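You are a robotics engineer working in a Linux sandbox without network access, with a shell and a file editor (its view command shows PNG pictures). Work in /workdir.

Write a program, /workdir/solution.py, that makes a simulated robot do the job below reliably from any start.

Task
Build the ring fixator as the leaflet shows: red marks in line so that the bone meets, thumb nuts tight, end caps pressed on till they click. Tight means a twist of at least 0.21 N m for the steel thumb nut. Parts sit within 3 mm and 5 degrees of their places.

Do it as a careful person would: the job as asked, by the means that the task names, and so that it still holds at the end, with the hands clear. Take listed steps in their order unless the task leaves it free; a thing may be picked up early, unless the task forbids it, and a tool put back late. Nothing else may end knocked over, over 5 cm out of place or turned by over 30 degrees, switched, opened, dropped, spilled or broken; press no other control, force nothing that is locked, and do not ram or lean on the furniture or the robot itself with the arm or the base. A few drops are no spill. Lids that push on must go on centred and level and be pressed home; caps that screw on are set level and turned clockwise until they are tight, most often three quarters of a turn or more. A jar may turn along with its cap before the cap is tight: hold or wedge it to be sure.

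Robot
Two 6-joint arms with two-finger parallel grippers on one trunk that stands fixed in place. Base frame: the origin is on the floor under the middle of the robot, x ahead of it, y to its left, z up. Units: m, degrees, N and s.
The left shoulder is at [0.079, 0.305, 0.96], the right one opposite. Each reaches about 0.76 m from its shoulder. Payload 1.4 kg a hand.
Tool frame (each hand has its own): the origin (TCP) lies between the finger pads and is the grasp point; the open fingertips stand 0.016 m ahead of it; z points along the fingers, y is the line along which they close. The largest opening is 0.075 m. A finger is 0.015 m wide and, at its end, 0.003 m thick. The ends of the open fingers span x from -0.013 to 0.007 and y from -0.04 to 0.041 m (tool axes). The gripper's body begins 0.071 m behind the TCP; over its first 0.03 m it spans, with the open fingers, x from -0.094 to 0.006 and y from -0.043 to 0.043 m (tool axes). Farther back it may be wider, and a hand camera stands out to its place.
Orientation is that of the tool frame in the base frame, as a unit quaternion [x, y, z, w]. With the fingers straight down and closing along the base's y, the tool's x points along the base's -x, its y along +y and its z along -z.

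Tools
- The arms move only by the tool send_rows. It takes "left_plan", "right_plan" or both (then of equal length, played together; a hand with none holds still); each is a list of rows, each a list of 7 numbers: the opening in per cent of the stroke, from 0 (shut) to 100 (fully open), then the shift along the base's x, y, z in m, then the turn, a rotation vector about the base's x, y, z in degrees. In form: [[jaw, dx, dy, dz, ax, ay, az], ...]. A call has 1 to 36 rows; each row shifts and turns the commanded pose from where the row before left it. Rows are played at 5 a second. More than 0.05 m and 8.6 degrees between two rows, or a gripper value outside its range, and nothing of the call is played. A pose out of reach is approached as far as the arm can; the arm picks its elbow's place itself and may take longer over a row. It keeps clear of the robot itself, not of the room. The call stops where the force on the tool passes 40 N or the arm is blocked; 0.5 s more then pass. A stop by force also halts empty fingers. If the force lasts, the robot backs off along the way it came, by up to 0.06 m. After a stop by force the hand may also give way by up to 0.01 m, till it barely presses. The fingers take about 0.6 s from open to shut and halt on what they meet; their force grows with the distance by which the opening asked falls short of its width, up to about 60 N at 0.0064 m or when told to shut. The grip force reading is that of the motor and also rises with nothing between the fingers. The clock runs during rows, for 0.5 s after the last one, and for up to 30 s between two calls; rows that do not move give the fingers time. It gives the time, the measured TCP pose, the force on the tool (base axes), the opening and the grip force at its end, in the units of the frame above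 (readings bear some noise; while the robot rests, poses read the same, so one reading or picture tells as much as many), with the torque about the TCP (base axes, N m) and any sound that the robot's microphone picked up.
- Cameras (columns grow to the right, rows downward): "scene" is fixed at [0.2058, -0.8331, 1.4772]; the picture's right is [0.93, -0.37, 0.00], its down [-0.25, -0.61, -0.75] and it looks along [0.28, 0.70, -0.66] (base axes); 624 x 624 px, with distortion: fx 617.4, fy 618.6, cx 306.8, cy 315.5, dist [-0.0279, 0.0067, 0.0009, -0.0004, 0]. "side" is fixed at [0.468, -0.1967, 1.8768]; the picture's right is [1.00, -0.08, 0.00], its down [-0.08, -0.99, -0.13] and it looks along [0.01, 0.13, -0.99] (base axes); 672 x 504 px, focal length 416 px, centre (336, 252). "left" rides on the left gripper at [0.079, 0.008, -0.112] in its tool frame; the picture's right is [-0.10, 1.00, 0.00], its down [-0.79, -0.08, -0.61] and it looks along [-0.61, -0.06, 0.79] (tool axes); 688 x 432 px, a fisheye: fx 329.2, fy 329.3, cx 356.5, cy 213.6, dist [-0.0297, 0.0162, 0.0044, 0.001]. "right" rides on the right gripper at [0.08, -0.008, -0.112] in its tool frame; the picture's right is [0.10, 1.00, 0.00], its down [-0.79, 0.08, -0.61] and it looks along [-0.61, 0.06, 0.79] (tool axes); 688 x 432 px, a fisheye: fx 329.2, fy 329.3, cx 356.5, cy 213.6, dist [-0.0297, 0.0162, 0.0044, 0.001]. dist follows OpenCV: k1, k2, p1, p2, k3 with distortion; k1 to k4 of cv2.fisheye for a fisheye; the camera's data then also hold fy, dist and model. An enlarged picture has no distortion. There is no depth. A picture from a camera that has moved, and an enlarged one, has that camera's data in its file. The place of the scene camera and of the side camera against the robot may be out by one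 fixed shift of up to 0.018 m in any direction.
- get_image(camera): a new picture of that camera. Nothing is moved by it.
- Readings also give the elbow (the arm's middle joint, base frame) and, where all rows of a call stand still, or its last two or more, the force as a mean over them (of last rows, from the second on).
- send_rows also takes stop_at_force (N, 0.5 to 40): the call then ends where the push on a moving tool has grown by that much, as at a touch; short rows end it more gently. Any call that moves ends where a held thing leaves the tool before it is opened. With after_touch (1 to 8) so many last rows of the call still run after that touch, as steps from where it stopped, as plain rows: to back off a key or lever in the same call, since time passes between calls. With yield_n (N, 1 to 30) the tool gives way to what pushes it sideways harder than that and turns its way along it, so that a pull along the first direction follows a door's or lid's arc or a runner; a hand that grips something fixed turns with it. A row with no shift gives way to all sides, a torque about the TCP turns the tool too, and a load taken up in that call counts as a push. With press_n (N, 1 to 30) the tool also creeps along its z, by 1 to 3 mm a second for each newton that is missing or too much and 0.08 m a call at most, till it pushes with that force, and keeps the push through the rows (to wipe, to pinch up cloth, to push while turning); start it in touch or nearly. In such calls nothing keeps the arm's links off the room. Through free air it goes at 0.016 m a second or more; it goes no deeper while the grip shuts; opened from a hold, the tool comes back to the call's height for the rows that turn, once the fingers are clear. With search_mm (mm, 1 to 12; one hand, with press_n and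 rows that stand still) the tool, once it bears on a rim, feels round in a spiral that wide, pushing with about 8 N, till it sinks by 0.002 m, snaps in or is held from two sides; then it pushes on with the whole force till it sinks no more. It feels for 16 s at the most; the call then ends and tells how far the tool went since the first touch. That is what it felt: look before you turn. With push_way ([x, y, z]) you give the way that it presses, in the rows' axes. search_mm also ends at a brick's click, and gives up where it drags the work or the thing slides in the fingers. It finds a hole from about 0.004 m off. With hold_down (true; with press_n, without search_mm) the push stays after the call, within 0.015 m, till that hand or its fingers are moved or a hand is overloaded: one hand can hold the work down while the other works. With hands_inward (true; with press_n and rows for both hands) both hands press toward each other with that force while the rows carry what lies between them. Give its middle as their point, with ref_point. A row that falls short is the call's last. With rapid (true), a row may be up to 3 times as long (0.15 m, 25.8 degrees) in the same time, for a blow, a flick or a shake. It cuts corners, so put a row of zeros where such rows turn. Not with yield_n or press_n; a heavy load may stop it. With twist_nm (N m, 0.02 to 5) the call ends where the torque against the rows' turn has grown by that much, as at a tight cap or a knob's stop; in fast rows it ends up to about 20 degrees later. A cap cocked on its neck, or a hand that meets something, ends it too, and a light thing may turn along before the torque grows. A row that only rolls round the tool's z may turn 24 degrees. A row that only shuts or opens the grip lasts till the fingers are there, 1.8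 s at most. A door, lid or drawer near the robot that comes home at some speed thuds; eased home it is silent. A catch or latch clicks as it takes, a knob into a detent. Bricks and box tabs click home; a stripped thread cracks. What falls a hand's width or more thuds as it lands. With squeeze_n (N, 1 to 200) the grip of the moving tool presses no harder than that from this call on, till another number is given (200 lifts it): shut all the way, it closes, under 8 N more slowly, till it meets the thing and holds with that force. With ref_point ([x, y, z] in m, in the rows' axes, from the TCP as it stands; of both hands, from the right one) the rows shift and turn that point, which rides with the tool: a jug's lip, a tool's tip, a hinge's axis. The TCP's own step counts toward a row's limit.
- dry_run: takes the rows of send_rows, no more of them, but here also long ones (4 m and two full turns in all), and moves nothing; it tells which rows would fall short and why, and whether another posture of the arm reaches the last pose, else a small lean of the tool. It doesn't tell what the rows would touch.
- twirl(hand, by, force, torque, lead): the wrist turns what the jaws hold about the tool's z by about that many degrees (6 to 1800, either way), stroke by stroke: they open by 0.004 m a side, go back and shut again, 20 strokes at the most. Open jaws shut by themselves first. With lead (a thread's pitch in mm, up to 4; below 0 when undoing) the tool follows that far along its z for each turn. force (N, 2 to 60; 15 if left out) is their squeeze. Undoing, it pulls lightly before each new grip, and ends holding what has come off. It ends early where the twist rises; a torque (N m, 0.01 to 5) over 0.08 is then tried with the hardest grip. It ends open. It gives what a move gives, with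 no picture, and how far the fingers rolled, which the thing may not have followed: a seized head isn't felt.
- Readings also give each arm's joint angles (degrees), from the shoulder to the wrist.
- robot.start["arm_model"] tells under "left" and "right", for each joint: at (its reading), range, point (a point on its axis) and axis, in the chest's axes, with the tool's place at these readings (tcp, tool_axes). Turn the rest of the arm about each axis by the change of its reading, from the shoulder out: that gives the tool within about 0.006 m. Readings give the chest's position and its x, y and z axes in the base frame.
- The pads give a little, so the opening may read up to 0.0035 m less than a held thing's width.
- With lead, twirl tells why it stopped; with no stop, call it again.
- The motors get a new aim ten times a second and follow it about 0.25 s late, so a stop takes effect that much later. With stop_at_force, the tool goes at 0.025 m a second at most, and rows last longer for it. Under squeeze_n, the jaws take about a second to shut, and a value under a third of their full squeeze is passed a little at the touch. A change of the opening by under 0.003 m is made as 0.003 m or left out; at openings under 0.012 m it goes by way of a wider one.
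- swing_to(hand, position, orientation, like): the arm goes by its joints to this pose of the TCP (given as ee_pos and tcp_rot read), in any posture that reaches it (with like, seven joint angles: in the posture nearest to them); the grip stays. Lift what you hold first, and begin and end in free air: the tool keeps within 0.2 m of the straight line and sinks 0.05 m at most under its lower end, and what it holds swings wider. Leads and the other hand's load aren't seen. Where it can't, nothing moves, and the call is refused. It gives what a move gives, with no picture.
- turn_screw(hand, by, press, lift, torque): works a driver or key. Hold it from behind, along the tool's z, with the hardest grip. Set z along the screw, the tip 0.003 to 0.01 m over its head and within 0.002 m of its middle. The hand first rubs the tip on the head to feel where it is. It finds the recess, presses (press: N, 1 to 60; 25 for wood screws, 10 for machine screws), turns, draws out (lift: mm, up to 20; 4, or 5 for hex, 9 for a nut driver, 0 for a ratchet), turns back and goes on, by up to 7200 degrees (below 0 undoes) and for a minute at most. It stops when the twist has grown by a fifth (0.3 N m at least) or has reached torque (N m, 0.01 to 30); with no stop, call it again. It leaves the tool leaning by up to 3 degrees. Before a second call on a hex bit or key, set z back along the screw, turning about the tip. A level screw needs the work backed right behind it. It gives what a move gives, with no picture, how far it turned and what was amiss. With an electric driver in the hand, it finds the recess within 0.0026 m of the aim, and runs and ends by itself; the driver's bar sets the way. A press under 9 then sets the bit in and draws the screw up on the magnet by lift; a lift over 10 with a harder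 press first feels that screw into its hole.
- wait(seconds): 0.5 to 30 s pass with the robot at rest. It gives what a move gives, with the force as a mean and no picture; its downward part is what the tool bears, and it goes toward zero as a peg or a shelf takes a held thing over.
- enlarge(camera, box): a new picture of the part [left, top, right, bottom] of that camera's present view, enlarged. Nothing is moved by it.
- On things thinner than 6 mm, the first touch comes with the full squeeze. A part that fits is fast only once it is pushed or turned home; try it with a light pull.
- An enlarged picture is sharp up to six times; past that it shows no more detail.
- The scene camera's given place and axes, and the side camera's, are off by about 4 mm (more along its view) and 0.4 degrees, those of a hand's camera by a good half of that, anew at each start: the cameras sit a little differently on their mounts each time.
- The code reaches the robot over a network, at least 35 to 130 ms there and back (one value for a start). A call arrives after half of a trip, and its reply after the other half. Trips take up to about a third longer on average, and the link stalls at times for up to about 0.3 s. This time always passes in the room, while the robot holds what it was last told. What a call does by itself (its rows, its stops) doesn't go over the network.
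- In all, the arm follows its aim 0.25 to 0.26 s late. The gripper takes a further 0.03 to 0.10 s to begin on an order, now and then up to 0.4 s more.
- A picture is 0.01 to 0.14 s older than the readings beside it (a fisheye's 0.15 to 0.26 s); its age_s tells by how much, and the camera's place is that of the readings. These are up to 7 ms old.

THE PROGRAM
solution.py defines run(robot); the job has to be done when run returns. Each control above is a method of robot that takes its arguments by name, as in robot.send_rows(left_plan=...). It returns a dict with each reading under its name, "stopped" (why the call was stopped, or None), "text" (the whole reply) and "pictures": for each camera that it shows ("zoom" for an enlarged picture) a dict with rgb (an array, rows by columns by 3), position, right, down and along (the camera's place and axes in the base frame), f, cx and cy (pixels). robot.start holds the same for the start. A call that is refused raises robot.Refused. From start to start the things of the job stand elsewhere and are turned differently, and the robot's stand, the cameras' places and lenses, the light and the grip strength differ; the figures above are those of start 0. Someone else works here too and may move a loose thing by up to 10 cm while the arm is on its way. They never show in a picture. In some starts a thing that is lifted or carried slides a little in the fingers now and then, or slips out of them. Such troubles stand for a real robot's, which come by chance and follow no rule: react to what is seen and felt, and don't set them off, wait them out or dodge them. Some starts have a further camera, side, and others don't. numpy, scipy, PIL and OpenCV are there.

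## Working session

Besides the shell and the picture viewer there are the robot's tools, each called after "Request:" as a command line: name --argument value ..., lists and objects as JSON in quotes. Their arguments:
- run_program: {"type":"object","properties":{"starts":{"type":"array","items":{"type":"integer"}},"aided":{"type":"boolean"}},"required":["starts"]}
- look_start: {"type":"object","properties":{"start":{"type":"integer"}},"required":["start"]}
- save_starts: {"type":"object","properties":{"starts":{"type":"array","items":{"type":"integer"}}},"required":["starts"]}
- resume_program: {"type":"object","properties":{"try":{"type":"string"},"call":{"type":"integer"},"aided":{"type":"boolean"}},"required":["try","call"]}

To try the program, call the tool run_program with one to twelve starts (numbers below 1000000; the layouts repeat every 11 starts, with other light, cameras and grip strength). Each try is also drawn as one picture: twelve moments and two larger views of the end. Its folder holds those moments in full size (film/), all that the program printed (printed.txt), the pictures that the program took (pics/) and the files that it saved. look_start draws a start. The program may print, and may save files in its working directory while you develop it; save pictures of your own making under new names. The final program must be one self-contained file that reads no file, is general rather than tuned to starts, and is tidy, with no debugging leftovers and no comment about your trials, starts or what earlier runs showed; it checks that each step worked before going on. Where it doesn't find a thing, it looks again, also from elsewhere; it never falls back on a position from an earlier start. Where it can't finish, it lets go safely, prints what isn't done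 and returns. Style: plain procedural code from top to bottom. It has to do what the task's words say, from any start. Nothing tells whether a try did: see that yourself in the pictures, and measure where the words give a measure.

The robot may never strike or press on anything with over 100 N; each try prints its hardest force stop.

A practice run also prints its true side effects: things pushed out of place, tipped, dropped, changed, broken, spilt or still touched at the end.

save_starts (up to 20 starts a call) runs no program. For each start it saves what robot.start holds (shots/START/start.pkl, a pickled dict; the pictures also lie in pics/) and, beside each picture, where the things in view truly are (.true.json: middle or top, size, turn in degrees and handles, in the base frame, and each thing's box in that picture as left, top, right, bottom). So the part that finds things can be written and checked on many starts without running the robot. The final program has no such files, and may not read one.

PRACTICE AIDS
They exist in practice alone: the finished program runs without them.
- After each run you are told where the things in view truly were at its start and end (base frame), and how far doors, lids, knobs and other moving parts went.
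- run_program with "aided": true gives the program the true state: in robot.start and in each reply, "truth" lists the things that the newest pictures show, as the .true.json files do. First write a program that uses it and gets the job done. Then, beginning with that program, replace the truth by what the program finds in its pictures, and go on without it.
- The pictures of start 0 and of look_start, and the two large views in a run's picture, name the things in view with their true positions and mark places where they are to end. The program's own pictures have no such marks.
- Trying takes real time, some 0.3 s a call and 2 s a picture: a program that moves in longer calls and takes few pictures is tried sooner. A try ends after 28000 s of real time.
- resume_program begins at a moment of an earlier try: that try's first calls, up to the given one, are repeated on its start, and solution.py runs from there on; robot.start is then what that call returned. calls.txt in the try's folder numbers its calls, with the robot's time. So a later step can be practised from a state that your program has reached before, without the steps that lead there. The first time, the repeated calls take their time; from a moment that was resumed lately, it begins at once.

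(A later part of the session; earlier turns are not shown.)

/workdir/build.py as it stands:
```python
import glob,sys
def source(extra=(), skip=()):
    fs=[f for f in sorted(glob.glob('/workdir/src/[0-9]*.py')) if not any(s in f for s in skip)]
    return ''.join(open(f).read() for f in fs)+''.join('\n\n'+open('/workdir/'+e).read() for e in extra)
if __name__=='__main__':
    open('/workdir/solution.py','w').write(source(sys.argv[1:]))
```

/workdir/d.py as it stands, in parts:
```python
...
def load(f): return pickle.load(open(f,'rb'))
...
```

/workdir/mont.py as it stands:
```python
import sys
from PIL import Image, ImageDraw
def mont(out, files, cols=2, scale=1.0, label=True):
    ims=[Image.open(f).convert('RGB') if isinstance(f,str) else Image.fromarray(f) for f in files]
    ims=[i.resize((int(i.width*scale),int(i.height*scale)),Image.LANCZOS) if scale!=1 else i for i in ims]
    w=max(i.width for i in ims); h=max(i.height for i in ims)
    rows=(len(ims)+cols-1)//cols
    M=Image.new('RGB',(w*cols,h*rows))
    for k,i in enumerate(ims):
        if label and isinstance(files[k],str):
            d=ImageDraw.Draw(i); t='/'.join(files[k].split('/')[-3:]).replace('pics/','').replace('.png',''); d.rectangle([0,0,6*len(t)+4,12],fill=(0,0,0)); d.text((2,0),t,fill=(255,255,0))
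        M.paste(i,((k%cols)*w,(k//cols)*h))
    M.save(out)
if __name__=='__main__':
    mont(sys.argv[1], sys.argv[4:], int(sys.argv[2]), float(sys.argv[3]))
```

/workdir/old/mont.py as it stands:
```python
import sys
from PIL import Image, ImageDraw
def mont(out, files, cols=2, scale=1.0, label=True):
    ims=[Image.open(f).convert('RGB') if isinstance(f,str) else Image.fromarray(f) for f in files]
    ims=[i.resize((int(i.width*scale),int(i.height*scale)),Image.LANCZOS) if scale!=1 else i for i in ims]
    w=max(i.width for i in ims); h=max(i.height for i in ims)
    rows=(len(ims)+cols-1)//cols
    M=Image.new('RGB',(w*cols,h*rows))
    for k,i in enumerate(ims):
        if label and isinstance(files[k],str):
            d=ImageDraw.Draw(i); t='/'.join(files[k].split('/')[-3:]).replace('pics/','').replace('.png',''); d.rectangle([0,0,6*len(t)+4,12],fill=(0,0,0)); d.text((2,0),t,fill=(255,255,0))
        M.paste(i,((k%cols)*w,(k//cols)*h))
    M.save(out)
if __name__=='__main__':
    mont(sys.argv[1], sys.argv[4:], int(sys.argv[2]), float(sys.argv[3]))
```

```bash
cd /workdir; cat > tr.py <<'EOF'
import pickle,sys
run=sys.argv[1]; name=sys.argv[2]; a,b=int(sys.argv[3]),int(sys.argv[4]); last=set()
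for n,nm,kw,r in pickle.load(open(run+'/log.pkl','rb')):
    if a<=n<=b:
        for t in r.get('truth',[]):
            k=(t['name'],tuple(t['centre']),t['tilt'],t['yaw'])
            if name in t['name'] and k not in last: last.add(k); print(n,nm,k,t['foot_top_z'],t['size'])
EOF
python3 tr.py runs/026_start40 "short sp" 60 400; python3 tr.py runs/026_start34 "collar" 360 420;  python3 tr.py runs/026_start33 "collar" 335 380; head -4 runs/026_start34/trace.txt | cut -c1-200;  sed -n '19,200p' runs/026_start40/trace.txt | grep -v " frame\| locate" | cut -c1-200
```

```text
60 send_rows ('short spacer', (0.478, 0.386, 0.768), 0, -98.0) [0.748, 0.788] [0.016, 0.016, 0.04]
60 send_rows ('short spacer', (0.533, 0.378, 0.768), 0, -98.0) [0.748, 0.788] [0.016, 0.016, 0.04]
60 send_rows ('short spacer', (0.587, 0.371, 0.768), 0, -98.0) [0.748, 0.788] [0.016, 0.016, 0.04]
73 send_rows ('short spacer', (0.478, 0.385, 0.768), 0, -98.0) [0.748, 0.788] [0.016, 0.016, 0.04]
73 send_rows ('short spacer', (0.529, 0.377, 0.785), 1, -98.0) [0.765, 0.805] [0.016, 0.016, 0.04]
74 send_rows ('short spacer', (0.508, 0.37, 0.755), 90, -65.0) [0.745, 0.766] [0.016, 0.016, 0.04]
202 send_rows ('short spacer', (0.477, 0.385, 0.768), 1, -98.0) [0.748, 0.788] [0.016, 0.016, 0.04]
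203 send_rows ('short spacer', (0.475, 0.384, 0.787), 1, -98.0) [0.767, 0.807] [0.016, 0.016, 0.04]
203 send_rows ('short spacer', (0.586, 0.371, 0.768), 0, -97.0) [0.748, 0.788] [0.016, 0.016, 0.04]
204 send_rows ('short spacer', (0.542, -0.054, 0.949), 1, -92.0) [0.929, 0.969] [0.016, 0.016, 0.04]
206 send_rows ('short spacer', (0.545, -0.055, 0.933), 0, -92.0) [0.913, 0.953] [0.016, 0.016, 0.04]
207 send_rows ('short spacer', (0.542, -0.049, 0.933), 1, -92.0) [0.913, 0.953] [0.016, 0.016, 0.04]
208 send_rows ('short spacer', (0.545, -0.051, 0.939), 0, -92.0) [0.919, 0.959] [0.016, 0.016, 0.04]
210 send_rows ('short spacer', (0.543, -0.05, 0.928), 1, -92.0) [0.908, 0.948] [0.016, 0.016, 0.04]
211 send_rows ('short spacer', (0.542, -0.05, 0.913), 0, -92.0) [0.893, 0.933] [0.016, 0.016, 0.04]
212 send_rows ('short spacer', (0.542, -0.05, 0.9), 0, -92.0) [0.88, 0.92] [0.016, 0.016, 0.04]
213 send_rows ('short spacer', (0.543, -0.05, 0.89), 0, -92.0) [0.87, 0.91] [0.016, 0.016, 0.04]
214 send_rows ('short spacer', (0.543, -0.05, 0.879), 0, -92.0) [0.858, 0.899] [0.016, 0.016, 0.04]
215 send_rows ('short spacer', (0.543, -0.05, 0.868), 0, -92.0) [0.848, 0.888] [0.016, 0.016, 0.04]
216 send_rows ('short spacer', (0.543, -0.05, 0.857), 0, -92.0) [0.837, 0.877] [0.016, 0.016, 0.04]
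217 send_rows ('short spacer', (0.543, -0.05, 0.847), 0, -92.0) [0.827, 0.867] [0.016, 0.016, 0.04]
218 send_rows ('short spacer', (0.543, -0.05, 0.837), 0, -92.0) [0.816, 0.857] [0.016, 0.016, 0.04]
219 send_rows ('short spacer', (0.543, -0.05, 0.826), 0, -92.0) [0.805, 0.846] [0.016, 0.016, 0.04]
220 send_rows ('short spacer', (0.542, -0.05, 0.819), 0, -92.0) [0.799, 0.839] [0.016, 0.016, 0.04]
221 send_rows ('short spacer', (0.543, -0.05, 0.819), 0, -92.0) [0.799, 0.839] [0.016, 0.016, 0.04]
222 send_rows ('short spacer', (0.543, -0.05, 0.817), 0, -92.0) [0.797, 0.837] [0.016, 0.016, 0.04]
223 send_rows ('short spacer', (0.542, -0.05, 0.816), 0, -92.0) [0.796, 0.836] [0.016, 0.016, 0.04]
224 send_rows ('short spacer', (0.543, -0.05, 0.816), 0, -92.0) [0.796, 0.836] [0.016, 0.016, 0.04]
225 send_rows ('short spacer', (0.542, -0.05, 0.813), 0, -92.0) [0.793, 0.833] [0.016, 0.016, 0.04]
226 send_rows ('short spacer', (0.543, -0.05, 0.812), 0, -92.0) [0.792, 0.832] [0.016, 0.016, 0.04]
227 send_rows ('short spacer', (0.543, -0.05, 0.788), 0, -89.0) [0.768, 0.808] [0.016, 0.016, 0.04]
236 send_rows ('short spacer', (0.586, 0.371, 0.768), 0, -98.0) [0.748, 0.788] [0.016, 0.016, 0.04]
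237 send_rows ('short spacer', (0.507, 0.37, 0.755), 90, -65.0) [0.745, 0.766] [0.016, 0.016, 0.04]
237 send_rows ('short spacer', (0.584, 0.37, 0.784), 1, -98.0) [0.764, 0.805] [0.016, 0.016, 0.04]
238 send_rows ('short spacer', (0.452, 0.0, 0.944), 0, -116.0) [0.924, 0.964] [0.016, 0.016, 0.04]
240 send_rows ('short spacer', (0.453, -0.001, 0.936), 0, -116.0) [0.916, 0.956] [0.016, 0.016, 0.04]
241 send_rows ('short spacer', (0.455, 0.002, 0.937), 0, -116.0) [0.917, 0.957] [0.016, 0.016, 0.04]
242 send_rows ('short spacer', (0.454, 0.001, 0.937), 0, -115.0) [0.917, 0.957] [0.016, 0.016, 0.04]
244 send_rows ('short spacer', (0.452, 0.002, 0.926), 1, -115.0) [0.906, 0.946] [0.016, 0.016, 0.04]
245 send_rows ('short spacer', (0.452, 0.002, 0.908), 0, -115.0) [0.888, 0.928] [0.016, 0.016, 0.04]
246 send_rows ('short spacer', (0.452, 0.002, 0.891), 0, -115.0) [0.871, 0.911] [0.016, 0.016, 0.04]
247 send_rows ('short spacer', (0.452, 0.002, 0.876), 0, -115.0) [0.856, 0.896] [0.016, 0.016, 0.04]
248 send_rows ('short spacer', (0.452, 0.002, 0.86), 0, -115.0) [0.84, 0.88] [0.016, 0.016, 0.04]
249 send_rows ('short spacer', (0.452, 0.002, 0.844), 0, -115.0) [0.824, 0.864] [0.016, 0.016, 0.04]
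250 send_rows ('short spacer', (0.452, 0.002, 0.829), 0, -115.0) [0.809, 0.849] [0.016, 0.016, 0.04]
251 send_rows ('short spacer', (0.452, 0.002, 0.826), 0, -115.0) [0.806, 0.846] [0.016, 0.016, 0.04]
253 send_rows ('short spacer', (0.453, 0.002, 0.826), 0, -115.0) [0.806, 0.846] [0.016, 0.016, 0.04]
254 send_rows ('short spacer', (0.453, 0.002, 0.788), 0, -115.0) [0.768, 0.808] [0.016, 0.016, 0.04]
360 enlarge ('steel collar', (0.281, -0.145, 0.752), 0, -89.0) [0.748, 0.757] [0.017, 0.017, 0.009]
360 enlarge ('steel collar', (0.403, 0.251, 0.879), 0, -72.0) [0.875, 0.884] [0.017, 0.017, 0.009]
360 enlarge ('steel collar', (0.493, 0.2, 0.879), 0, -23.0) [0.875, 0.884] [0.017, 0.017, 0.009]
370 send_rows ('steel collar', (0.279, -0.143, 0.77), 1, -90.0) [0.766, 0.775] [0.017, 0.017, 0.009]
371 send_rows ('steel collar', (0.277, -0.146, 0.752), 0, -119.0) [0.748, 0.757] [0.017, 0.017, 0.009]
401 send_rows ('steel collar', (0.278, -0.145, 0.753), 0, -118.0) [0.748, 0.757] [0.017, 0.017, 0.009]
402 send_rows ('steel collar', (0.277, -0.142, 0.771), 1, -118.0) [0.766, 0.776] [0.017, 0.017, 0.009]
403 send_rows ('steel collar', (0.403, 0.149, 0.927), 1, -93.0) [0.923, 0.932] [0.017, 0.017, 0.009]
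405 send_rows ('steel collar', (0.403, 0.148, 0.919), 0, -93.0) [0.915, 0.924] [0.017, 0.017, 0.009]
406 send_rows ('steel collar', (0.402, 0.149, 0.919), 0, -94.0) [0.915, 0.924] [0.017, 0.017, 0.009]
407 send_rows ('steel collar', (0.403, 0.147, 0.923), 0, -94.0) [0.918, 0.928] [0.017, 0.017, 0.009]
409 send_rows ('steel collar', (0.402, 0.148, 0.913), 1, -93.0) [0.908, 0.918] [0.017, 0.017, 0.009]
410 send_rows ('steel collar', (0.402, 0.147, 0.897), 0, -93.0) [0.893, 0.902] [0.017, 0.017, 0.009]
411 send_rows ('steel collar', (0.403, 0.147, 0.88), 1, -93.0) [0.876, 0.885] [0.017, 0.017, 0.009]
412 send_rows ('steel collar', (0.493, 0.2, 0.879), 0, -22.0) [0.875, 0.884] [0.017, 0.017, 0.009]
413 send_rows ('steel collar', (0.403, 0.147, 0.879), 0, -93.0) [0.875, 0.884] [0.017, 0.017, 0.009]
335 enlarge ('steel collar', (0.488, -0.435, 0.752), 0, -102.0) [0.748, 0.757] [0.017, 0.017, 0.009]
335 enlarge ('steel collar', (0.542, -0.446, 0.752), 0, -102.0) [0.748, 0.757] [0.017, 0.017, 0.009]
335 enlarge ('steel collar', (0.596, -0.457, 0.752), 0, -102.0) [0.748, 0.757] [0.017, 0.017, 0.009]
344 send_rows ('steel collar', (0.489, -0.435, 0.753), 0, -103.0) [0.748, 0.757] [0.017, 0.017, 0.009]
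345 send_rows ('steel collar', (0.486, -0.435, 0.771), 1, -103.0) [0.766, 0.775] [0.017, 0.017, 0.009]
346 send_rows ('steel collar', (0.489, -0.435, 0.752), 0, -113.0) [0.748, 0.757] [0.017, 0.017, 0.009]
375 send_rows ('steel collar', (0.49, -0.435, 0.753), 0, -113.0) [0.748, 0.757] [0.017, 0.017, 0.009]
376 send_rows ('steel collar', (0.486, -0.434, 0.77), 1, -113.0) [0.765, 0.774] [0.017, 0.017, 0.009]
377 send_rows ('steel collar', (0.594, -0.102, 0.928), 0, -3.0) [0.924, 0.933] [0.017, 0.017, 0.009]
379 send_rows ('steel collar', (0.595, -0.101, 0.918), 0, -2.0) [0.914, 0.923] [0.017, 0.017, 0.009]
380 send_rows ('steel collar', (0.594, -0.1, 0.917), 0, -2.0) [0.912, 0.921] [0.017, 0.017, 0.009]
[25 36s] calibrated left 9 rms [0.19 0.16 0.12 0.05 0.02 0.05] off [-0.  -0.1 -0.1 -2.8 -3.1 -0.7] base [0.4451 0.2085 0.7371] 0.9
[48 72s] calibrated right 10 rms [0.18 0.33 0.26 0.04 0.03 0.06] off [ 1.2  0.2 -0.5 -2.2  1.3  1.6] base [0.4451 0.2085 0.7371] 0.9
[50 75s] spot [0.42   0.0085 0.7571] [('gold ring', 0.97), ('collar', 0.9)]
[52 79s] spot [0.6    0.0085 0.7571] [('gold ring', 0.95)]
[74 123s] >> empty_hands
[79 130s]  height 0.44 None colour 0.00
[81 133s]  height 0.45 None colour 0.00
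[83 136s]  height 0.15 None colour 0.00
[85 141s]  height 0.35 None colour 0.00
[87 146s]  height 0.26 None colour 0.00
[87 146s] >> look_again
[89 150s] spot [0.6    0.3431 0.7602] [('short spacer', 0.9), ('long spacer', 0.97), ('long spacer', 0.96), ('long spacer', 0.95)]
[91 154s] spot [0.42   0.3431 0.7602] [('short spacer', 0.93)]
[93 157s] spot [0.42   0.1431 0.7602] [('blue ring', 0.96)]
[95 161s] spot [0.6    0.1431 0.7602] [('blue ring', 0.97)]
[98 171s] spot [ 0.6    -0.2569  0.7602] [('collar', 0.83)]
[100 175s] spot [ 0.42   -0.2569  0.7602] [('gold ring', 0.9), ('collar', 0.84), ('collar', 0.87), ('collar', 0.87), ('collar', 0.83)]
[102 179s] spot [ 0.42   -0.4569  0.7602] [('collar', 0.86), ('collar', 0.85), ('collar', 0.86), ('thumb nut', 0.9), ('thumb nut', 0.95), ('thumb nut', 0.91), ('thumb nut', 0.94), ('end cap', 0.93), (
[104 183s] spot [ 0.6    -0.4569  0.7602] [('collar', 0.88), ('collar', 0.86), ('collar', 0.9), ('thumb nut', 0.91), ('thumb nut', 0.88), ('thumb nut', 0.87), ('end cap', 0.98), ('end cap', 0.91), ('e
[106 186s] spot [ 0.6    -0.4569  0.7602] [('collar', 0.97), ('collar', 0.92), ('collar', 0.87), ('thumb nut', 0.86), ('thumb nut', 0.87), ('thumb nut', 0.77), ('end cap', 0.93), ('end cap', 0.91), ('
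[108 190s] spot [ 0.42   -0.4569  0.7602] [('collar', 0.86), ('collar', 0.86), ('thumb nut', 0.84), ('end cap', 0.93), ('end cap', 0.96), ('end cap', 0.93), ('end cap', 0.94)]
[110 194s] spot [ 0.42   -0.2569  0.7602] [('gold ring', 0.92), ('collar', 0.81), ('collar', 0.82)]
[112 198s] spot [ 0.6    -0.2569  0.7602] [('collar', 0.87), ('collar', 0.77), ('collar', 0.84)]
[115 208s] spot [0.6    0.1431 0.7602] [('blue ring', 0.97)]
[117 212s] spot [0.42   0.1431 0.7602] []
[119 216s] spot [0.42   0.3431 0.7602] [('short spacer', 0.92), ('long spacer', 0.93), ('long spacer', 0.91), ('long spacer', 0.93)]
[121 220s] spot [0.6    0.3431 0.7602] [('short spacer', 0.97), ('short spacer', 0.9), ('long spacer', 0.98), ('long spacer', 0.93), ('long spacer', 0.93)]
[123 224s] spot [0.74   0.2631 0.7602] []
[125 227s] spot [0.72   0.0431 0.7602] [('collar', 0.7)]
[128 239s] spot [ 0.72   -0.1569  0.7602] []
[130 243s] spot [ 0.74   -0.3769  0.7602] []
[132 247s] spot [ 0.52   -0.6369  0.7602] [('end cap', 0.97)]
[134 250s] spot [ 0.32   -0.6169  0.7602] []
[137 260s] spot [ 0.26   -0.3569  0.7602] []
[140 273s] spot [ 0.3    -0.1169  0.7602] []
[143 283s] spot [0.3    0.0031 0.7602] []
[146 296s] spot [0.26   0.2431 0.7602] []
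[149 305s] spot [0.32   0.5031 0.7602] []
[151 309s] spot [0.52   0.5231 0.7602] [('short spacer', 0.73)]
[153 312s] spot [0.52   0.5231 0.7602] [('short spacer', 0.92), ('short spacer', 0.72)]
[155 316s] spot [0.6    0.3431 0.7602] [('short spacer', 0.96), ('long spacer', 0.97), ('long spacer', 0.99), ('long spacer', 0.97)]
[157 320s] spot [0.74   0.2631 0.7602] []
[159 324s] spot [0.6    0.1431 0.7602] [('blue ring', 0.97)]
[161 328s] spot [0.72   0.0431 0.7602] []
[164 339s] spot [ 0.72   -0.1569  0.7602] []
[166 343s] spot [ 0.6    -0.2569  0.7602] [('collar', 0.89), ('collar', 0.78)]
[168 346s] spot [ 0.42   -0.2569  0.7602] [('gold ring', 0.94)]
[170 350s] spot [ 0.3    -0.1169  0.7602] []
[173 362s] spot [0.3    0.0031 0.7602] []
[175 366s] spot [0.42   0.1431 0.7602] [('blue ring', 0.97)]
[178 378s] spot [0.26   0.2431 0.7602] []
[181 389s] spot [0.42   0.3431 0.7602] [('short spacer', 0.91), ('short spacer', 0.93), ('long spacer', 0.71)]
[183 393s] spot [0.32   0.5031 0.7602] [('short spacer', 0.88)]
[185 401s] spot [ 0.26   -0.3569  0.7602] []
[188 413s] spot [ 0.42   -0.4569  0.7602] [('collar', 0.9), ('collar', 0.86), ('thumb nut', 0.95), ('thumb nut', 0.91), ('thumb nut', 0.85), ('end cap', 0.91), ('end cap', 0.96), ('end cap', 0.93), ('
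[190 416s] spot [ 0.6    -0.4569  0.7602] [('collar', 0.86), ('collar', 0.88), ('collar', 0.8), ('thumb nut', 0.81), ('thumb nut', 0.9), ('thumb nut', 0.87), ('end cap', 0.98), ('end cap', 0.93), ('en
[192 420s] spot [ 0.74   -0.3769  0.7602] [('collar', 0.81), ('thumb nut', 0.86), ('end cap', 0.94)]
[194 424s] spot [ 0.52   -0.6369  0.7602] [('end cap', 0.95), ('end cap', 0.95), ('end cap', 0.94), ('end cap', 0.96), ('end cap', 0.96)]
[196 428s] spot [ 0.32   -0.6169  0.7602] []
[196 428s] surveyed False [('end cap', [0.51, -0.511, 0.748]), ('end cap', [0.619, -0.494, 0.748]), ('thumb nut', [0.556, -0.454, 0.748]), ('collar', [0.603, -0.395, 0.748]), ('collar', [0.494, -0.413
[196 428s] pick short spacer left [0.4753 0.3815 0.7482] tilt/pick/place/drop/cost [ 45. -54. -48.  26.   1.]
[203 441s]  picked F [ 0.7  0.6 -0.8] Tq [-0.01  0.    0.02] op 14.9
[205 446s]  hold 0.96 [-1.5  0.3  1. ] mm [ 0.5  0.3 -0. ] deg op 14.9
[209 453s]  lined up [ 0.2 -0.4  5.4] mm [0.  0.1 0. ] deg
[210 455s]  hole True circles 0 [-2.6  1.  -6. ]
[225 475s]  slid [  -2.5    1.8 -121.1] of 119.4 F [ 2.1 -1.2  0.1] Tq [ 0.   -0.06  0.01] op 14.9
[230 482s]  height 0.94 -0.3 colour 1.00
[230 482s] checkpoint short_spacer1
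[230 482s] pick short spacer left [0.5848 0.3653 0.7482] tilt/pick/place/drop/cost [ 35. -51. -69.  37.  -0.]
[237 494s]  picked F [-0.8  0.6  0.3] Tq [ 0.    0.   -0.03] op 15.1
[239 499s]  hold 0.99 [-1.6  0.6  1.6] mm [ 0.4 -0.  -0. ] deg op 15.0
[243 505s]  lined up [0.1 0.  3.8] mm [-0.1  0.1  0.3] deg
[244 507s]  hole True circles 0 [-2.   1.7 -7.2]
[252 518s]  slid [  -2.5    1.6 -107.5] of 107.8 F [-0.2 -0.5  0.7] Tq [ 0.01  0.02 -0.02] op 15.0
[257 525s]  height 0.95 -0.6 colour 1.00
[257 525s] checkpoint short_spacer2
[259 528s] spot [0.42   0.1431 0.7602] [('short spacer', 0.86), ('blue ring', 0.95)]
[261 532s] spot [0.6    0.1431 0.7602] [('blue ring', 0.97)]
[263 535s] spot [0.6    0.3431 0.7602] [('long spacer', 0.95), ('long spacer', 0.96), ('long spacer', 0.95)]
[265 539s] spot [0.42   0.3431 0.7602] [('long spacer', 0.86)]
[268 547s] spot [ 0.42   -0.2569  0.7602] [('gold ring', 0.91), ('collar', 0.82), ('collar', 0.85), ('collar', 0.86), ('collar', 0.83)]
[270 551s] spot [ 0.6    -0.2569  0.7602] [('collar', 0.85)]
[272 554s] spot [ 0.6    -0.4569  0.7602] [('collar', 0.87), ('collar', 0.9), ('collar', 0.87), ('thumb nut', 0.89), ('thumb nut', 0.91), ('thumb nut', 0.88), ('end cap', 0.98), ('end cap', 0.91), ('e
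[274 558s] spot [ 0.42   -0.4569  0.7602] [('collar', 0.85), ('collar', 0.86), ('collar', 0.85), ('thumb nut', 0.91), ('thumb nut', 0.9), ('thumb nut', 0.9), ('thumb nut', 0.89), ('end cap', 0.93), ('
[276 562s] spot [ 0.42   -0.4569  0.7602] [('collar', 0.87), ('collar', 0.83), ('thumb nut', 0.85), ('end cap', 0.93), ('end cap', 0.94), ('end cap', 0.94), ('end cap', 0.96)]
[278 565s] spot [ 0.6    -0.4569  0.7602] [('collar', 0.96), ('collar', 0.9), ('collar', 0.88), ('thumb nut', 0.86), ('thumb nut', 0.85), ('thumb nut', 0.78), ('end cap', 0.95), ('end cap', 0.96), ('e
[280 569s] spot [ 0.6    -0.2569  0.7602] [('collar', 0.88), ('collar', 0.85)]
[282 573s] spot [ 0.42   -0.2569  0.7602] [('gold ring', 0.92), ('collar', 0.86), ('collar', 0.84)]
[285 582s] spot [0.42   0.1431 0.7602] []
[287 586s] spot [0.6    0.1431 0.7602] [('blue ring', 0.97)]
[289 590s] spot [0.6    0.3431 0.7602] [('long spacer', 0.99), ('long spacer', 0.95), ('long spacer', 0.91)]
[291 594s] spot [0.42   0.3431 0.7602] [('long spacer', 0.93), ('long spacer', 0.89), ('long spacer', 0.93), ('long spacer', 0.93)]
[294 606s] spot [0.26   0.2431 0.7602] []
[297 618s] spot [0.3    0.0031 0.7602] [('short spacer', 0.81)]
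[300 628s] spot [ 0.3    -0.1169  0.7602] []
[303 641s] spot [ 0.26   -0.3569  0.7602] []
[306 651s] spot [ 0.32   -0.6169  0.7602] []
[308 654s] spot [ 0.52   -0.6369  0.7602] [('end cap', 0.96)]
[310 658s] spot [ 0.74   -0.3769  0.7602] []
[312 662s] spot [ 0.72   -0.1569  0.7602] []
[315 674s] spot [0.72   0.0431 0.7602] []
[317 677s] spot [0.74   0.2631 0.7602] []
[319 681s] spot [0.52   0.5231 0.7602] []
[321 684s] spot [0.32   0.5031 0.7602] []
[323 688s] spot [0.32   0.5031 0.7602] []
[325 692s] spot [0.42   0.3431 0.7602] [('long spacer', 0.96)]
[327 695s] spot [0.6    0.3431 0.7602] [('long spacer', 0.98), ('long spacer', 0.98), ('long spacer', 0.97)]
[329 698s] spot [0.74   0.2631 0.7602] []
[331 702s] spot [0.6    0.1431 0.7602] [('blue ring', 0.97)]
[333 705s] spot [0.72   0.0431 0.7602] []
[336 716s] spot [ 0.72   -0.1569  0.7602] []
[338 720s] spot [ 0.6    -0.2569  0.7602] [('collar', 0.88), ('collar', 0.85)]
[340 724s] spot [ 0.42   -0.2569  0.7602] [('gold ring', 0.94)]
[342 728s] spot [ 0.3    -0.1169  0.7602] []
[345 740s] spot [0.3    0.0031 0.7602] []
[347 743s] spot [0.42   0.1431 0.7602] []
[350 756s] spot [0.26   0.2431 0.7602] []
[353 766s] spot [0.52   0.5231 0.7602] []
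[355 774s] spot [ 0.26   -0.3569  0.7602] []
[358 785s] spot [ 0.42   -0.4569  0.7602] [('collar', 0.88), ('collar', 0.9), ('thumb nut', 0.95), ('thumb nut', 0.93), ('thumb nut', 0.86), ('thumb nut', 0.94), ('end cap', 0.9), ('end cap', 0.96), (
[360 788s] spot [ 0.6    -0.4569  0.7602] [('collar', 0.85), ('collar', 0.87), ('collar', 0.88), ('thumb nut', 0.85), ('thumb nut', 0.84), ('thumb nut', 0.87), ('end cap', 0.98), ('end cap', 0.93), ('
[362 792s] spot [ 0.74   -0.3769  0.7602] [('collar', 0.84), ('thumb nut', 0.85), ('end cap', 0.92)]
[364 796s] spot [ 0.52   -0.6369  0.7602] [('end cap', 0.95), ('end cap', 0.92), ('end cap', 0.94), ('end cap', 0.96), ('end cap', 0.96)]
[366 800s] spot [ 0.32   -0.6169  0.7602] []
[366 800s] surveyed False [('end cap', [0.51, -0.511, 0.748]), ('thumb nut', [0.556, -0.454, 0.748]), ('collar', [0.603, -0.395, 0.748]), ('collar', [0.494, -0.413, 0.748]), ('collar', [0.548, -0.404,
[366 800s] !! Unfinished in find_way: no short spacer is to be found
[366 800s] >> empty_hands
```

```bash
cd /workdir; ls -l --time-style=full-iso runs/026_start33/{solution.py,start.pkl,ck_*,trace.txt,film.png} | awk '{print $7,$9}' | sort; du -sh runs/026*
```

```text
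00:00:00.000000000 runs/026_start33/film.png
16:26:28.568050737 runs/026_start33/solution.py
16:26:29.583004383 runs/026_start33/start.pkl
16:28:18.091807375 runs/026_start33/ck_short_spacer0.pkl
16:29:29.565746217 runs/026_start33/ck_short_spacer1.pkl
16:30:29.181953878 runs/026_start33/ck_short_spacer2.pkl
16:31:44.276025549 runs/026_start33/ck_blue_ring.pkl
16:32:47.110722162 runs/026_start33/ck_long_spacer0.pkl
16:34:13.440832490 runs/026_start33/ck_long_spacer1.pkl
16:35:25.478161825 runs/026_start33/ck_long_spacer2.pkl
16:37:25.393611625 runs/026_start33/ck_gold_ring.pkl
16:38:35.536820106 runs/026_start33/ck_collar0.pkl
16:40:13.287322692 runs/026_start33/ck_collar1.pkl
16:41:01.768402699 runs/026_start33/ck_collar2.pkl
16:41:52.079439104 runs/026_start33/ck_thumb_nut0.pkl
16:54:51.123910669 runs/026_start33/ck_thumb_nut1.pkl
17:08:59.791944724 runs/026_start33/ck_thumb_nut2.pkl
17:22:24.682119226 runs/026_start33/ck_end_cap0.pkl
17:23:38.311704140 runs/026_start33/ck_end_cap1.pkl
17:24:57.194168431 runs/026_start33/ck_end_cap2.pkl
17:26:19.088252046 runs/026_start33/trace.txt
223M	runs/026_start33
235M	runs/026_start34
160M	runs/026_start40
```

View /workdir/runs/026_start33/film.png

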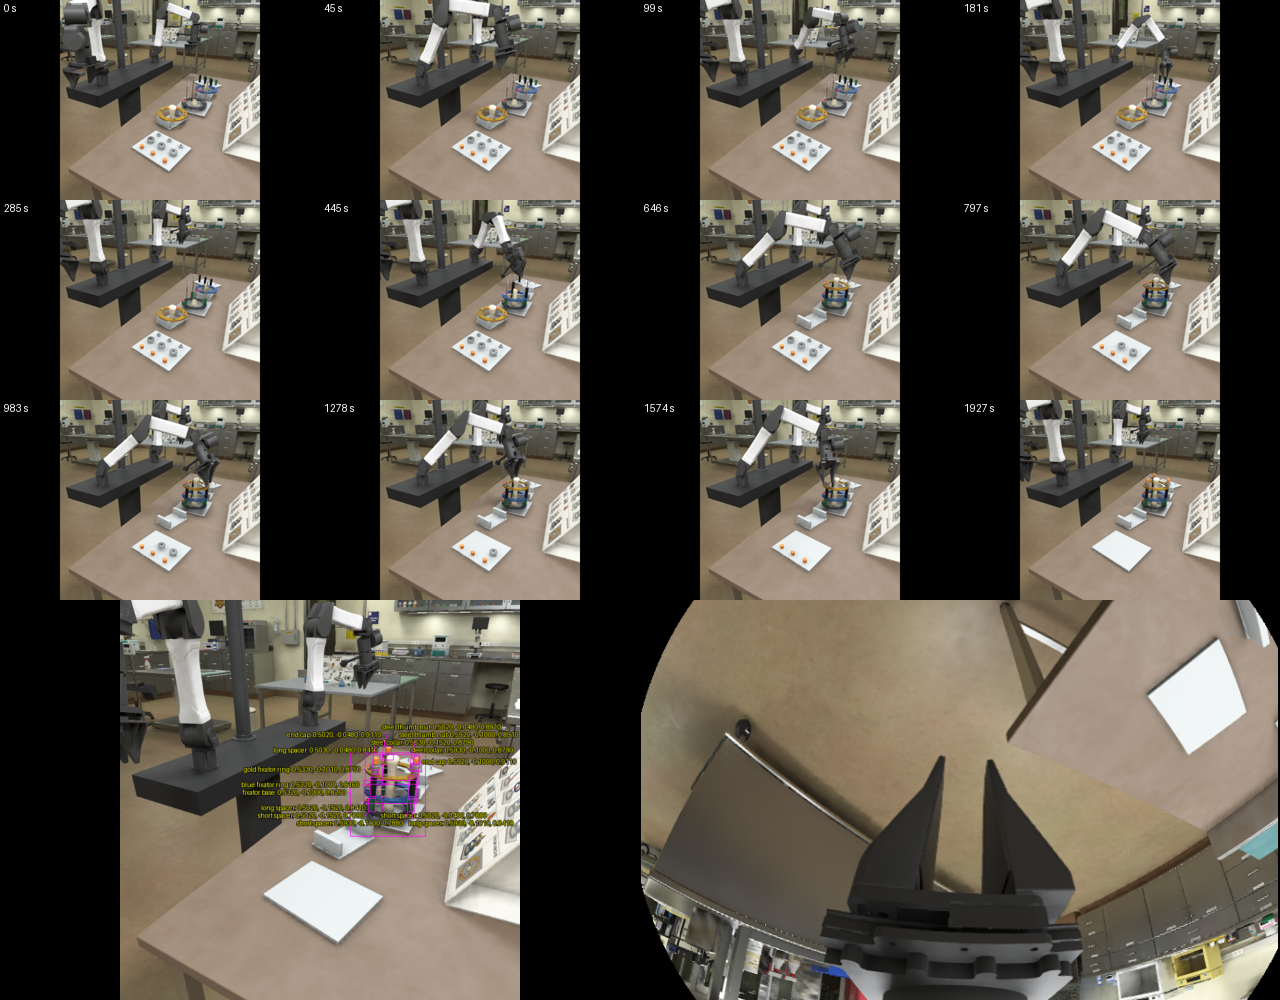

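```bash
cd /workdir && ls && wc -l src/* dbg.py d.py && cat src/00_head* src/10_geom* src/20_kin*
```

```text
all.py
build.py
cam.py
d.py
dbg.py
dev.py
dims.py
e1.py
e10.py
e11.py
e12.py
e13.py
e14.py
e15.py
e16.py
e17.py
e2.py
e3.py
e4.py
e5.py
e6.py
e7.py
e8.py
e9.py
kin.py
models.py
mont.py
old
pics
runs
shots
show.py
solution.py
src
start0
t1.py
t10.py
t11.py
t12.py
t13.py
t14.py
t15.py
t16.py
t17.py
t18.py
t19.py
t2.py
t20.py
t21.py
t22.py
t23.py
t24.py
t25.py
t26.py
t27.py
t28.py
t29.py
t3.py
t30.py
t31.py
t32.py
t33.py
t34.py
t35.py
t36.py
t37.py
t38.py
t4.py
t5.py
t6.py
t7.py
t8.py
t9.py
tmp
tr.py
vis.py
xlib.py
xp.py
   72 src/00_head.py
   76 src/10_geom.py
  114 src/20_kin.py
   84 src/30_cam.py
  123 src/40_move.py
  123 src/50_plan.py
  106 src/55_models.py
  116 src/60_vis.py
  132 src/65_find.py
  109 src/66_survey.py
  290 src/70_handle.py
  175 src/80_main.py
  102 dbg.py
   67 d.py
 1689 total
"""Builds the ring fixator: spacers, rings, collars, thumb nuts and end caps, in the leaflet's order."""
import itertools

import cv2
import numpy as np
from scipy.optimize import least_squares
from scipy.spatial import ConvexHull
from scipy.spatial.transform import Rotation

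DEG = np.pi / 180
UP = np.array([0.0, 0.0, 1.0])

# The arms' build (m, radians).
SHOULDER_OUT, UPPER_ARM, FOREARM, WRIST_LINK = 0.0203, 0.264, 0.252, 0.074
ELBOW_STRAIGHT = 13.65 * DEG
WRIST_TO_TCP = np.array([0.044, 0.0, 0.1664])
JOINT_RANGE = np.array([[-140, -85, 22, -87, -87, -117], [140, 115, 172, 87, 87, 117]]) * DEG
STIFFNESS = np.array([80.0, 80, 80, 10, 10, 10])
TRIM_LIMIT = np.array([0.6, 1.2, 1.5, 2.5, 1.5, 1.5]) * DEG
STROKE = OPEN = 0.075
GRIP_POINT = np.array([0.0, 0.0, 0.009])
# The arm's column and the beam under it, from the shoulder; balls (middle and radius) round the camera, gripper and wrist.
COLUMN_R, BEAM_FRONT, BEAM_TOP = 0.085, 0.12, -0.085
HAND_BALLS = np.array([[0.088, 0, -0.123, 0.03], [-0.07, 0.04, -0.07, 0.03], [-0.07, -0.04, -0.07, 0.03], [-0.044, 0, -0.17, 0.04]])
# Cuts through a finger: z, x of its slanted edge and thickness, in the tool's axes.
FINGER_CUTS = ((0.016, -0.007, 0.0025), (0.0, -0.0205, 0.005), (-0.012, -0.031, 0.007), (-0.024, -0.041, 0.0125),
               (-0.035, -0.05, 0.017), (-0.045, -0.067, 0.021), (-0.058, -0.095, 0.028))
# What is to be expected of the readings' errors: joint offsets, joint give per N m, the arm's footing, the camera's, and
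# the slack in the first joint.
ERROR_MEAN = np.r_[np.zeros(6), np.array([0, 0.03, 0.11, 0.25, 0.3, 0.25]) * DEG, np.zeros(12), 0.11 * DEG]
ERROR_SPREAD = np.r_[np.array([0.5, 0.5, 0.6, 2.5, 1.5, 2.5]) * DEG, np.array([0.01, 0.04, 0.06, 0.15, 0.3, 0.3]) * DEG,
                     np.full(3, 0.01), np.full(3, 0.003), np.full(3, 0.0025), np.full(3, 0.0045), 0.04 * DEG]

# The fixator. Its own axes: origin under the middle of the base plate, the red mark toward -x.
TABLE_GUESS = 0.74
ROD_TOP, ROD_R, THREAD_Z, BASE_RING_Z, RING_T, TRAY_T, STAND_TOP = 0.173, 0.00295, 0.1395, 0.028, 0.006, 0.008, 0.0435
TOOTH = 15 * DEG
RODS = np.array([[0.06, 0, 0], [-0.03, 0.05196, 0], [-0.03, -0.05196, 0]])
# Parts in the leaflet's order. A part's origin is under its middle, a ring's under the middle of its plate.
# seat: the origin's height on the fixator; grip: height and width at which it is held; hang: how far it reaches below its
# origin; care: how much is made of guiding it right down to its seat; rest: how far short of that it stops when it is only laid on.
PARTS = {
    'short spacer': dict(colour='green', r=0.008, bore=0.00435, height=0.040, seat=0.028, grip=0.032, width=0.016, hang=0, care=60),
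    'blue ring': dict(colour='blue', r=0.07, height=0.035, seat=0.068, grip=0.027, width=0.024, hang=0.028, care=400, weight=0.9,
                      bolts=(30, 90, 210, 270)),
    'long spacer': dict(colour='dark', r=0.008, bore=0.00435, height=0.055, seat=0.074, grip=0.047, width=0.016, hang=0, care=60),
    'gold ring': dict(colour='gold', r=0.07, height=0.041, seat=0.129, grip=0.028, width=0.036, hang=0.033, care=400, weight=1.0,
                      bolts=(90, 150, 270, 330)),
    'collar': dict(colour='pale', r=0.0085, bore=0.00435, height=0.009, seat=0.135, grip=0.0105, width=0.017, hang=0, care=100),
    'thumb nut': dict(colour='pale', r=0.014, bore=0.00316, height=0.015, seat=0.144, grip=0.013, width=0.028, hang=0, care=1e5,
                      rest=0.006),
    'end cap': dict(colour='orange', r=0.007, bore=0, height=0.016, seat=0.163, grip=0.0135, width=0.014, hang=0, care=1e5, rest=0.001),
}
NUT_GRIP = 0.009
# Twists (N m): a thumb nut has come to its seat; it is surely tight; it is aimed for.
SEATED_NM, TIGHT_NM, AIM_NM = 0.11, 0.25, 0.3
# Looks at the base: heading off the arm's own, steepness, distance, angle below the fingers, roll (degrees and m).
CALIBRATION_VIEWS = ((0, 52, 0.33, 14, 0), (30, 48, 0.28, 12, 25), (55, 45, 0.27, 16, -15), (25, 28, 0.31, 20, -20),
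                     (0, 22, 0.33, 20, 0), (-25, 28, 0.31, 20, 20), (-55, 45, 0.27, 16, 15), (-30, 48, 0.28, 12, -25),
                     (0, 62, 0.29, 10, 0), (0, 35, 0.42, 14, 0))
# Looks for the parts: heading off the arm's own, steepness, and the places (x, and y to either side of the base).
TILES = ((0.42, 0.2), (0.6, 0.2), (0.42, 0.4), (0.6, 0.4))
FAR_TILES = ((0.3, 0.06), (0.26, 0.3), (0.32, 0.56), (0.52, 0.58), (0.72, 0.1), (0.74, 0.32))
SURVEY_ROUNDS = ((0, 55, TILES), (35, 55, TILES), (0, 60, FAR_TILES), (-30, 68, TILES + FAR_TILES))


class Mishap(Exception):
    """A step went wrong, but may be tried again."""


class Unfinished(Exception):
    """The job cannot go on."""


# ---------------------------------------------------------------- geometry

def rotv(v):
    return cv2.Rodrigues(np.asarray(v, float))[0]


def logr(R):
    return Rotation.from_matrix(R).as_rotvec()


def unit(v):
    return np.asarray(v, float) / np.linalg.norm(v)


def pose(R, p):
    T = np.eye(4)
    T[:3, :3], T[:3, 3] = R, p
    return T


def upright(p, yaw=0.0):
    return pose(rotv([0, 0, yaw]), p)


def twist(x):
    return pose(rotv(x[3:]), x[:3])


def untwist(T):
    return np.r_[T[:3, 3], logr(T[:3, :3])]


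def inv(T):
    return pose(T[:3, :3].T, -T[:3, :3].T @ T[:3, 3])


def apply(T, X):
    return np.asarray(X, float) @ T[:3, :3].T + T[:3, 3]


def shifted(T, d):
    return pose(T[:3, :3], T[:3, 3] + d)


def yaw_of(T):
    return np.arctan2(T[1, 0], T[0, 0])


def wrap(a):
    return (a + np.pi) % (2 * np.pi) - np.pi


def polar(r, a, z=0.0):
    return np.stack(np.broadcast_arrays(r * np.cos(a), r * np.sin(a), z), -1)


def turns(axis, a):
    """Rotation matrices about one of the three axes, for an angle or an array of angles."""
    a = np.asarray(a, float)
    R = np.zeros(a.shape + (3, 3))
    i, j = (axis + 1) % 3, (axis + 2) % 3
    R[..., axis, axis] = 1
    R[..., i, i] = R[..., j, j] = np.cos(a)
    R[..., j, i] = np.sin(a)
    R[..., i, j] = -np.sin(a)
    return R


def grip_pose(p, heading, tilt):
    """The tool's pose with its pads' grip point at p, the fingers swung by tilt from straight down toward heading."""
    R = turns(2, heading) @ turns(1, np.pi - tilt)
    T = np.zeros(R.shape[:-2] + (4, 4))
    T[..., :3, :3], T[..., :3, 3], T[..., 3, 3] = R, p - R @ GRIP_POINT, 1
    return T


# ---------------------------------------------------------------- the arms
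# Joints are counted alike for both arms: heading, shoulder, elbow, wrist pitch, wrist yaw, roll.

def chain(arm, q):
    """The tool's pose for the joint angles q, with a point on each joint's axis and those axes."""
    H = turns(2, q[0])
    pitches = (q[1], q[1] + q[2] - ELBOW_STRAIGHT, q[1] + q[2] + q[3])
    points = [arm['root'], arm['root'] + H[:, 0] * SHOULDER_OUT]
    for length, pitch in zip((UPPER_ARM, FOREARM, WRIST_LINK), pitches):
        points.append(points[-1] + H @ [length * np.sin(pitch), 0, length * np.cos(pitch)])
    W = H @ turns(1, pitches[2])
    R = W @ turns(0, q[4]) @ turns(2, q[5])
    axes = [UP, H[:, 1], H[:, 1], H[:, 1], W[:, 0], R[:, 2]]
    return pose(R, points[-1] + R @ WRIST_TO_TCP), np.array(points + points[-1:]), np.array(axes)


def fk(arm, q):
    return chain(arm, q)[0]


def ik(arm, T):
    """Joint angles for one pose or an array of poses; beyond reach the elbow comes out straight."""
    R = T[..., :3, :3]
    wrist = T[..., :3, 3] - R @ WRIST_TO_TCP - arm['root']
    heading = np.arctan2(wrist[..., 1], wrist[..., 0])
    R = turns(2, -heading) @ R
    pitch = np.arctan2(R[..., 0, 2], R[..., 2, 2]) % (2 * np.pi)
    out = np.hypot(wrist[..., 0], wrist[..., 1]) - SHOULDER_OUT - WRIST_LINK * np.sin(pitch)
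    up = wrist[..., 2] - WRIST_LINK * np.cos(pitch)
    bend = np.arccos(np.clip((out ** 2 + up ** 2 - UPPER_ARM ** 2 - FOREARM ** 2) / (2 * UPPER_ARM * FOREARM), -1, 1))
    shoulder = np.arctan2(out, up) - np.arctan2(FOREARM * np.sin(bend), UPPER_ARM + FOREARM * np.cos(bend))
    elbow = bend + ELBOW_STRAIGHT
    return np.stack([heading, shoulder, elbow, pitch - shoulder - elbow, -np.arcsin(np.clip(R[..., 1, 2], -1, 1)),
                     np.arctan2(R[..., 1, 0], R[..., 1, 1])], -1)


def leeway(arm, T):
    """How far (radians) the arm stays from its joints' limits and from the robot's body at these true poses."""
    q = ik(arm, T)
    q = q - arm['errors'][:6] * (q[..., 2:3] > ELBOW_STRAIGHT + 1e-6)
    X = HAND_BALLS[:, :3] @ np.swapaxes(T[..., :3, :3], -1, -2) + T[..., None, :3, 3] - arm['root']
    room = np.minimum(np.hypot(X[..., 0], X[..., 1]) - COLUMN_R, np.maximum(X[..., 0] - BEAM_FRONT, X[..., 2] - BEAM_TOP)) - HAND_BALLS[:, 3]
    return np.minimum(np.minimum(q - JOINT_RANGE[0], JOINT_RANGE[1] - q).min(-1), 5 * room.min(-1))


def gravity(arm, q):
    """A rough measure (N m) of the weight that each joint bears."""
    T, points, axes = chain(arm, q)
    masses = ((points[1] + points[2]) / 2, 1.2, 1), ((points[2] + points[3]) / 2, 0.9, 2), (points[3], 0.4, 2), \
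        (points[4], 0.4, 3), (apply(T, [-0.035, 0, -0.09]), 0.7, 5)
    load = np.zeros(6)
    for p, mass, last in masses:
        d = p - points[:last + 1]
        load[:last + 1] += 9.81 * mass * (axes[:last + 1, 1] * d[:, 0] - axes[:last + 1, 0] * d[:, 1])
    return load


def true_pose(arm, read):
    """Where the tool truly is when it reads so."""
    x, q = arm['errors'], ik(arm, read)
    q = q + x[:6] + x[6:12] * gravity(arm, q)
    q[0] += x[24] * arm['slack']
    return upright(arm['root']) @ twist(x[12:18]) @ upright(-arm['root']) @ fk(arm, q)


def read_for(arm, T):
    """The reading at which the tool truly is at T."""
    read, want = T, ik(arm, T)
    for _ in range(4):
        read = fk(arm, ik(arm, read) + want - ik(arm, true_pose(arm, read)))
    return read


def mount(arm):
    """The hand camera's pose in the tool's axes."""
    return arm['mount'] @ twist(arm['errors'][18:24])


def tool(arm):
    return true_pose(arm, arm['read'])


def follow_slack(arm, read):
    """The first joint trails its motor: slack goes from -1 to 1 as the motor turns the other way."""
    heading = ik(arm, read)[0]
    arm['slack'] = np.clip(arm['slack'] - (heading - arm['heading']) / arm['errors'][24], -1, 1)
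    arm['heading'] = heading


def take_readings(job, reply):
    for hand, arm in job['arms'].items():
        arm['read'] = pose(Rotation.from_quat(reply[hand + '_tcp_rot']).as_matrix(), reply[hand + '_ee_pos'])
        follow_slack(arm, arm['read'])
        arm['opening'] = reply[hand + '_opening']
        arm['force'] = np.array(reply[hand + '_force'])
        arm['torque'] = np.array(reply[hand + '_torque'])
    return reply


def new_job(robot):
    start = robot.start
    job = dict(robot=robot, arms={}, things=[], stands=[], used=[], base=None, table=TABLE_GUESS)
    for hand, side in (('left', 1), ('right', -1)):
        points = np.array(start['arm_model'][hand]['point']) @ start['chest axes'] + start['chest position']
        job['arms'][hand] = dict(hand=hand, side=side, root=np.r_[points[0, :2], points[1, 2]], jaw=OPEN, held=None, load=None,
                                 errors=ERROR_MEAN.copy(), trim=np.zeros(6), doubt=0.035, slack=0.0, heading=0.0, heard='',
                                 lens=start['pictures'][hand])
    take_readings(job, start)
    for arm in job['arms'].values():
        arm['aim'] = arm['read']
        arm['mount'] = inv(arm['read']) @ camera_pose(arm['lens'])
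    return job
```

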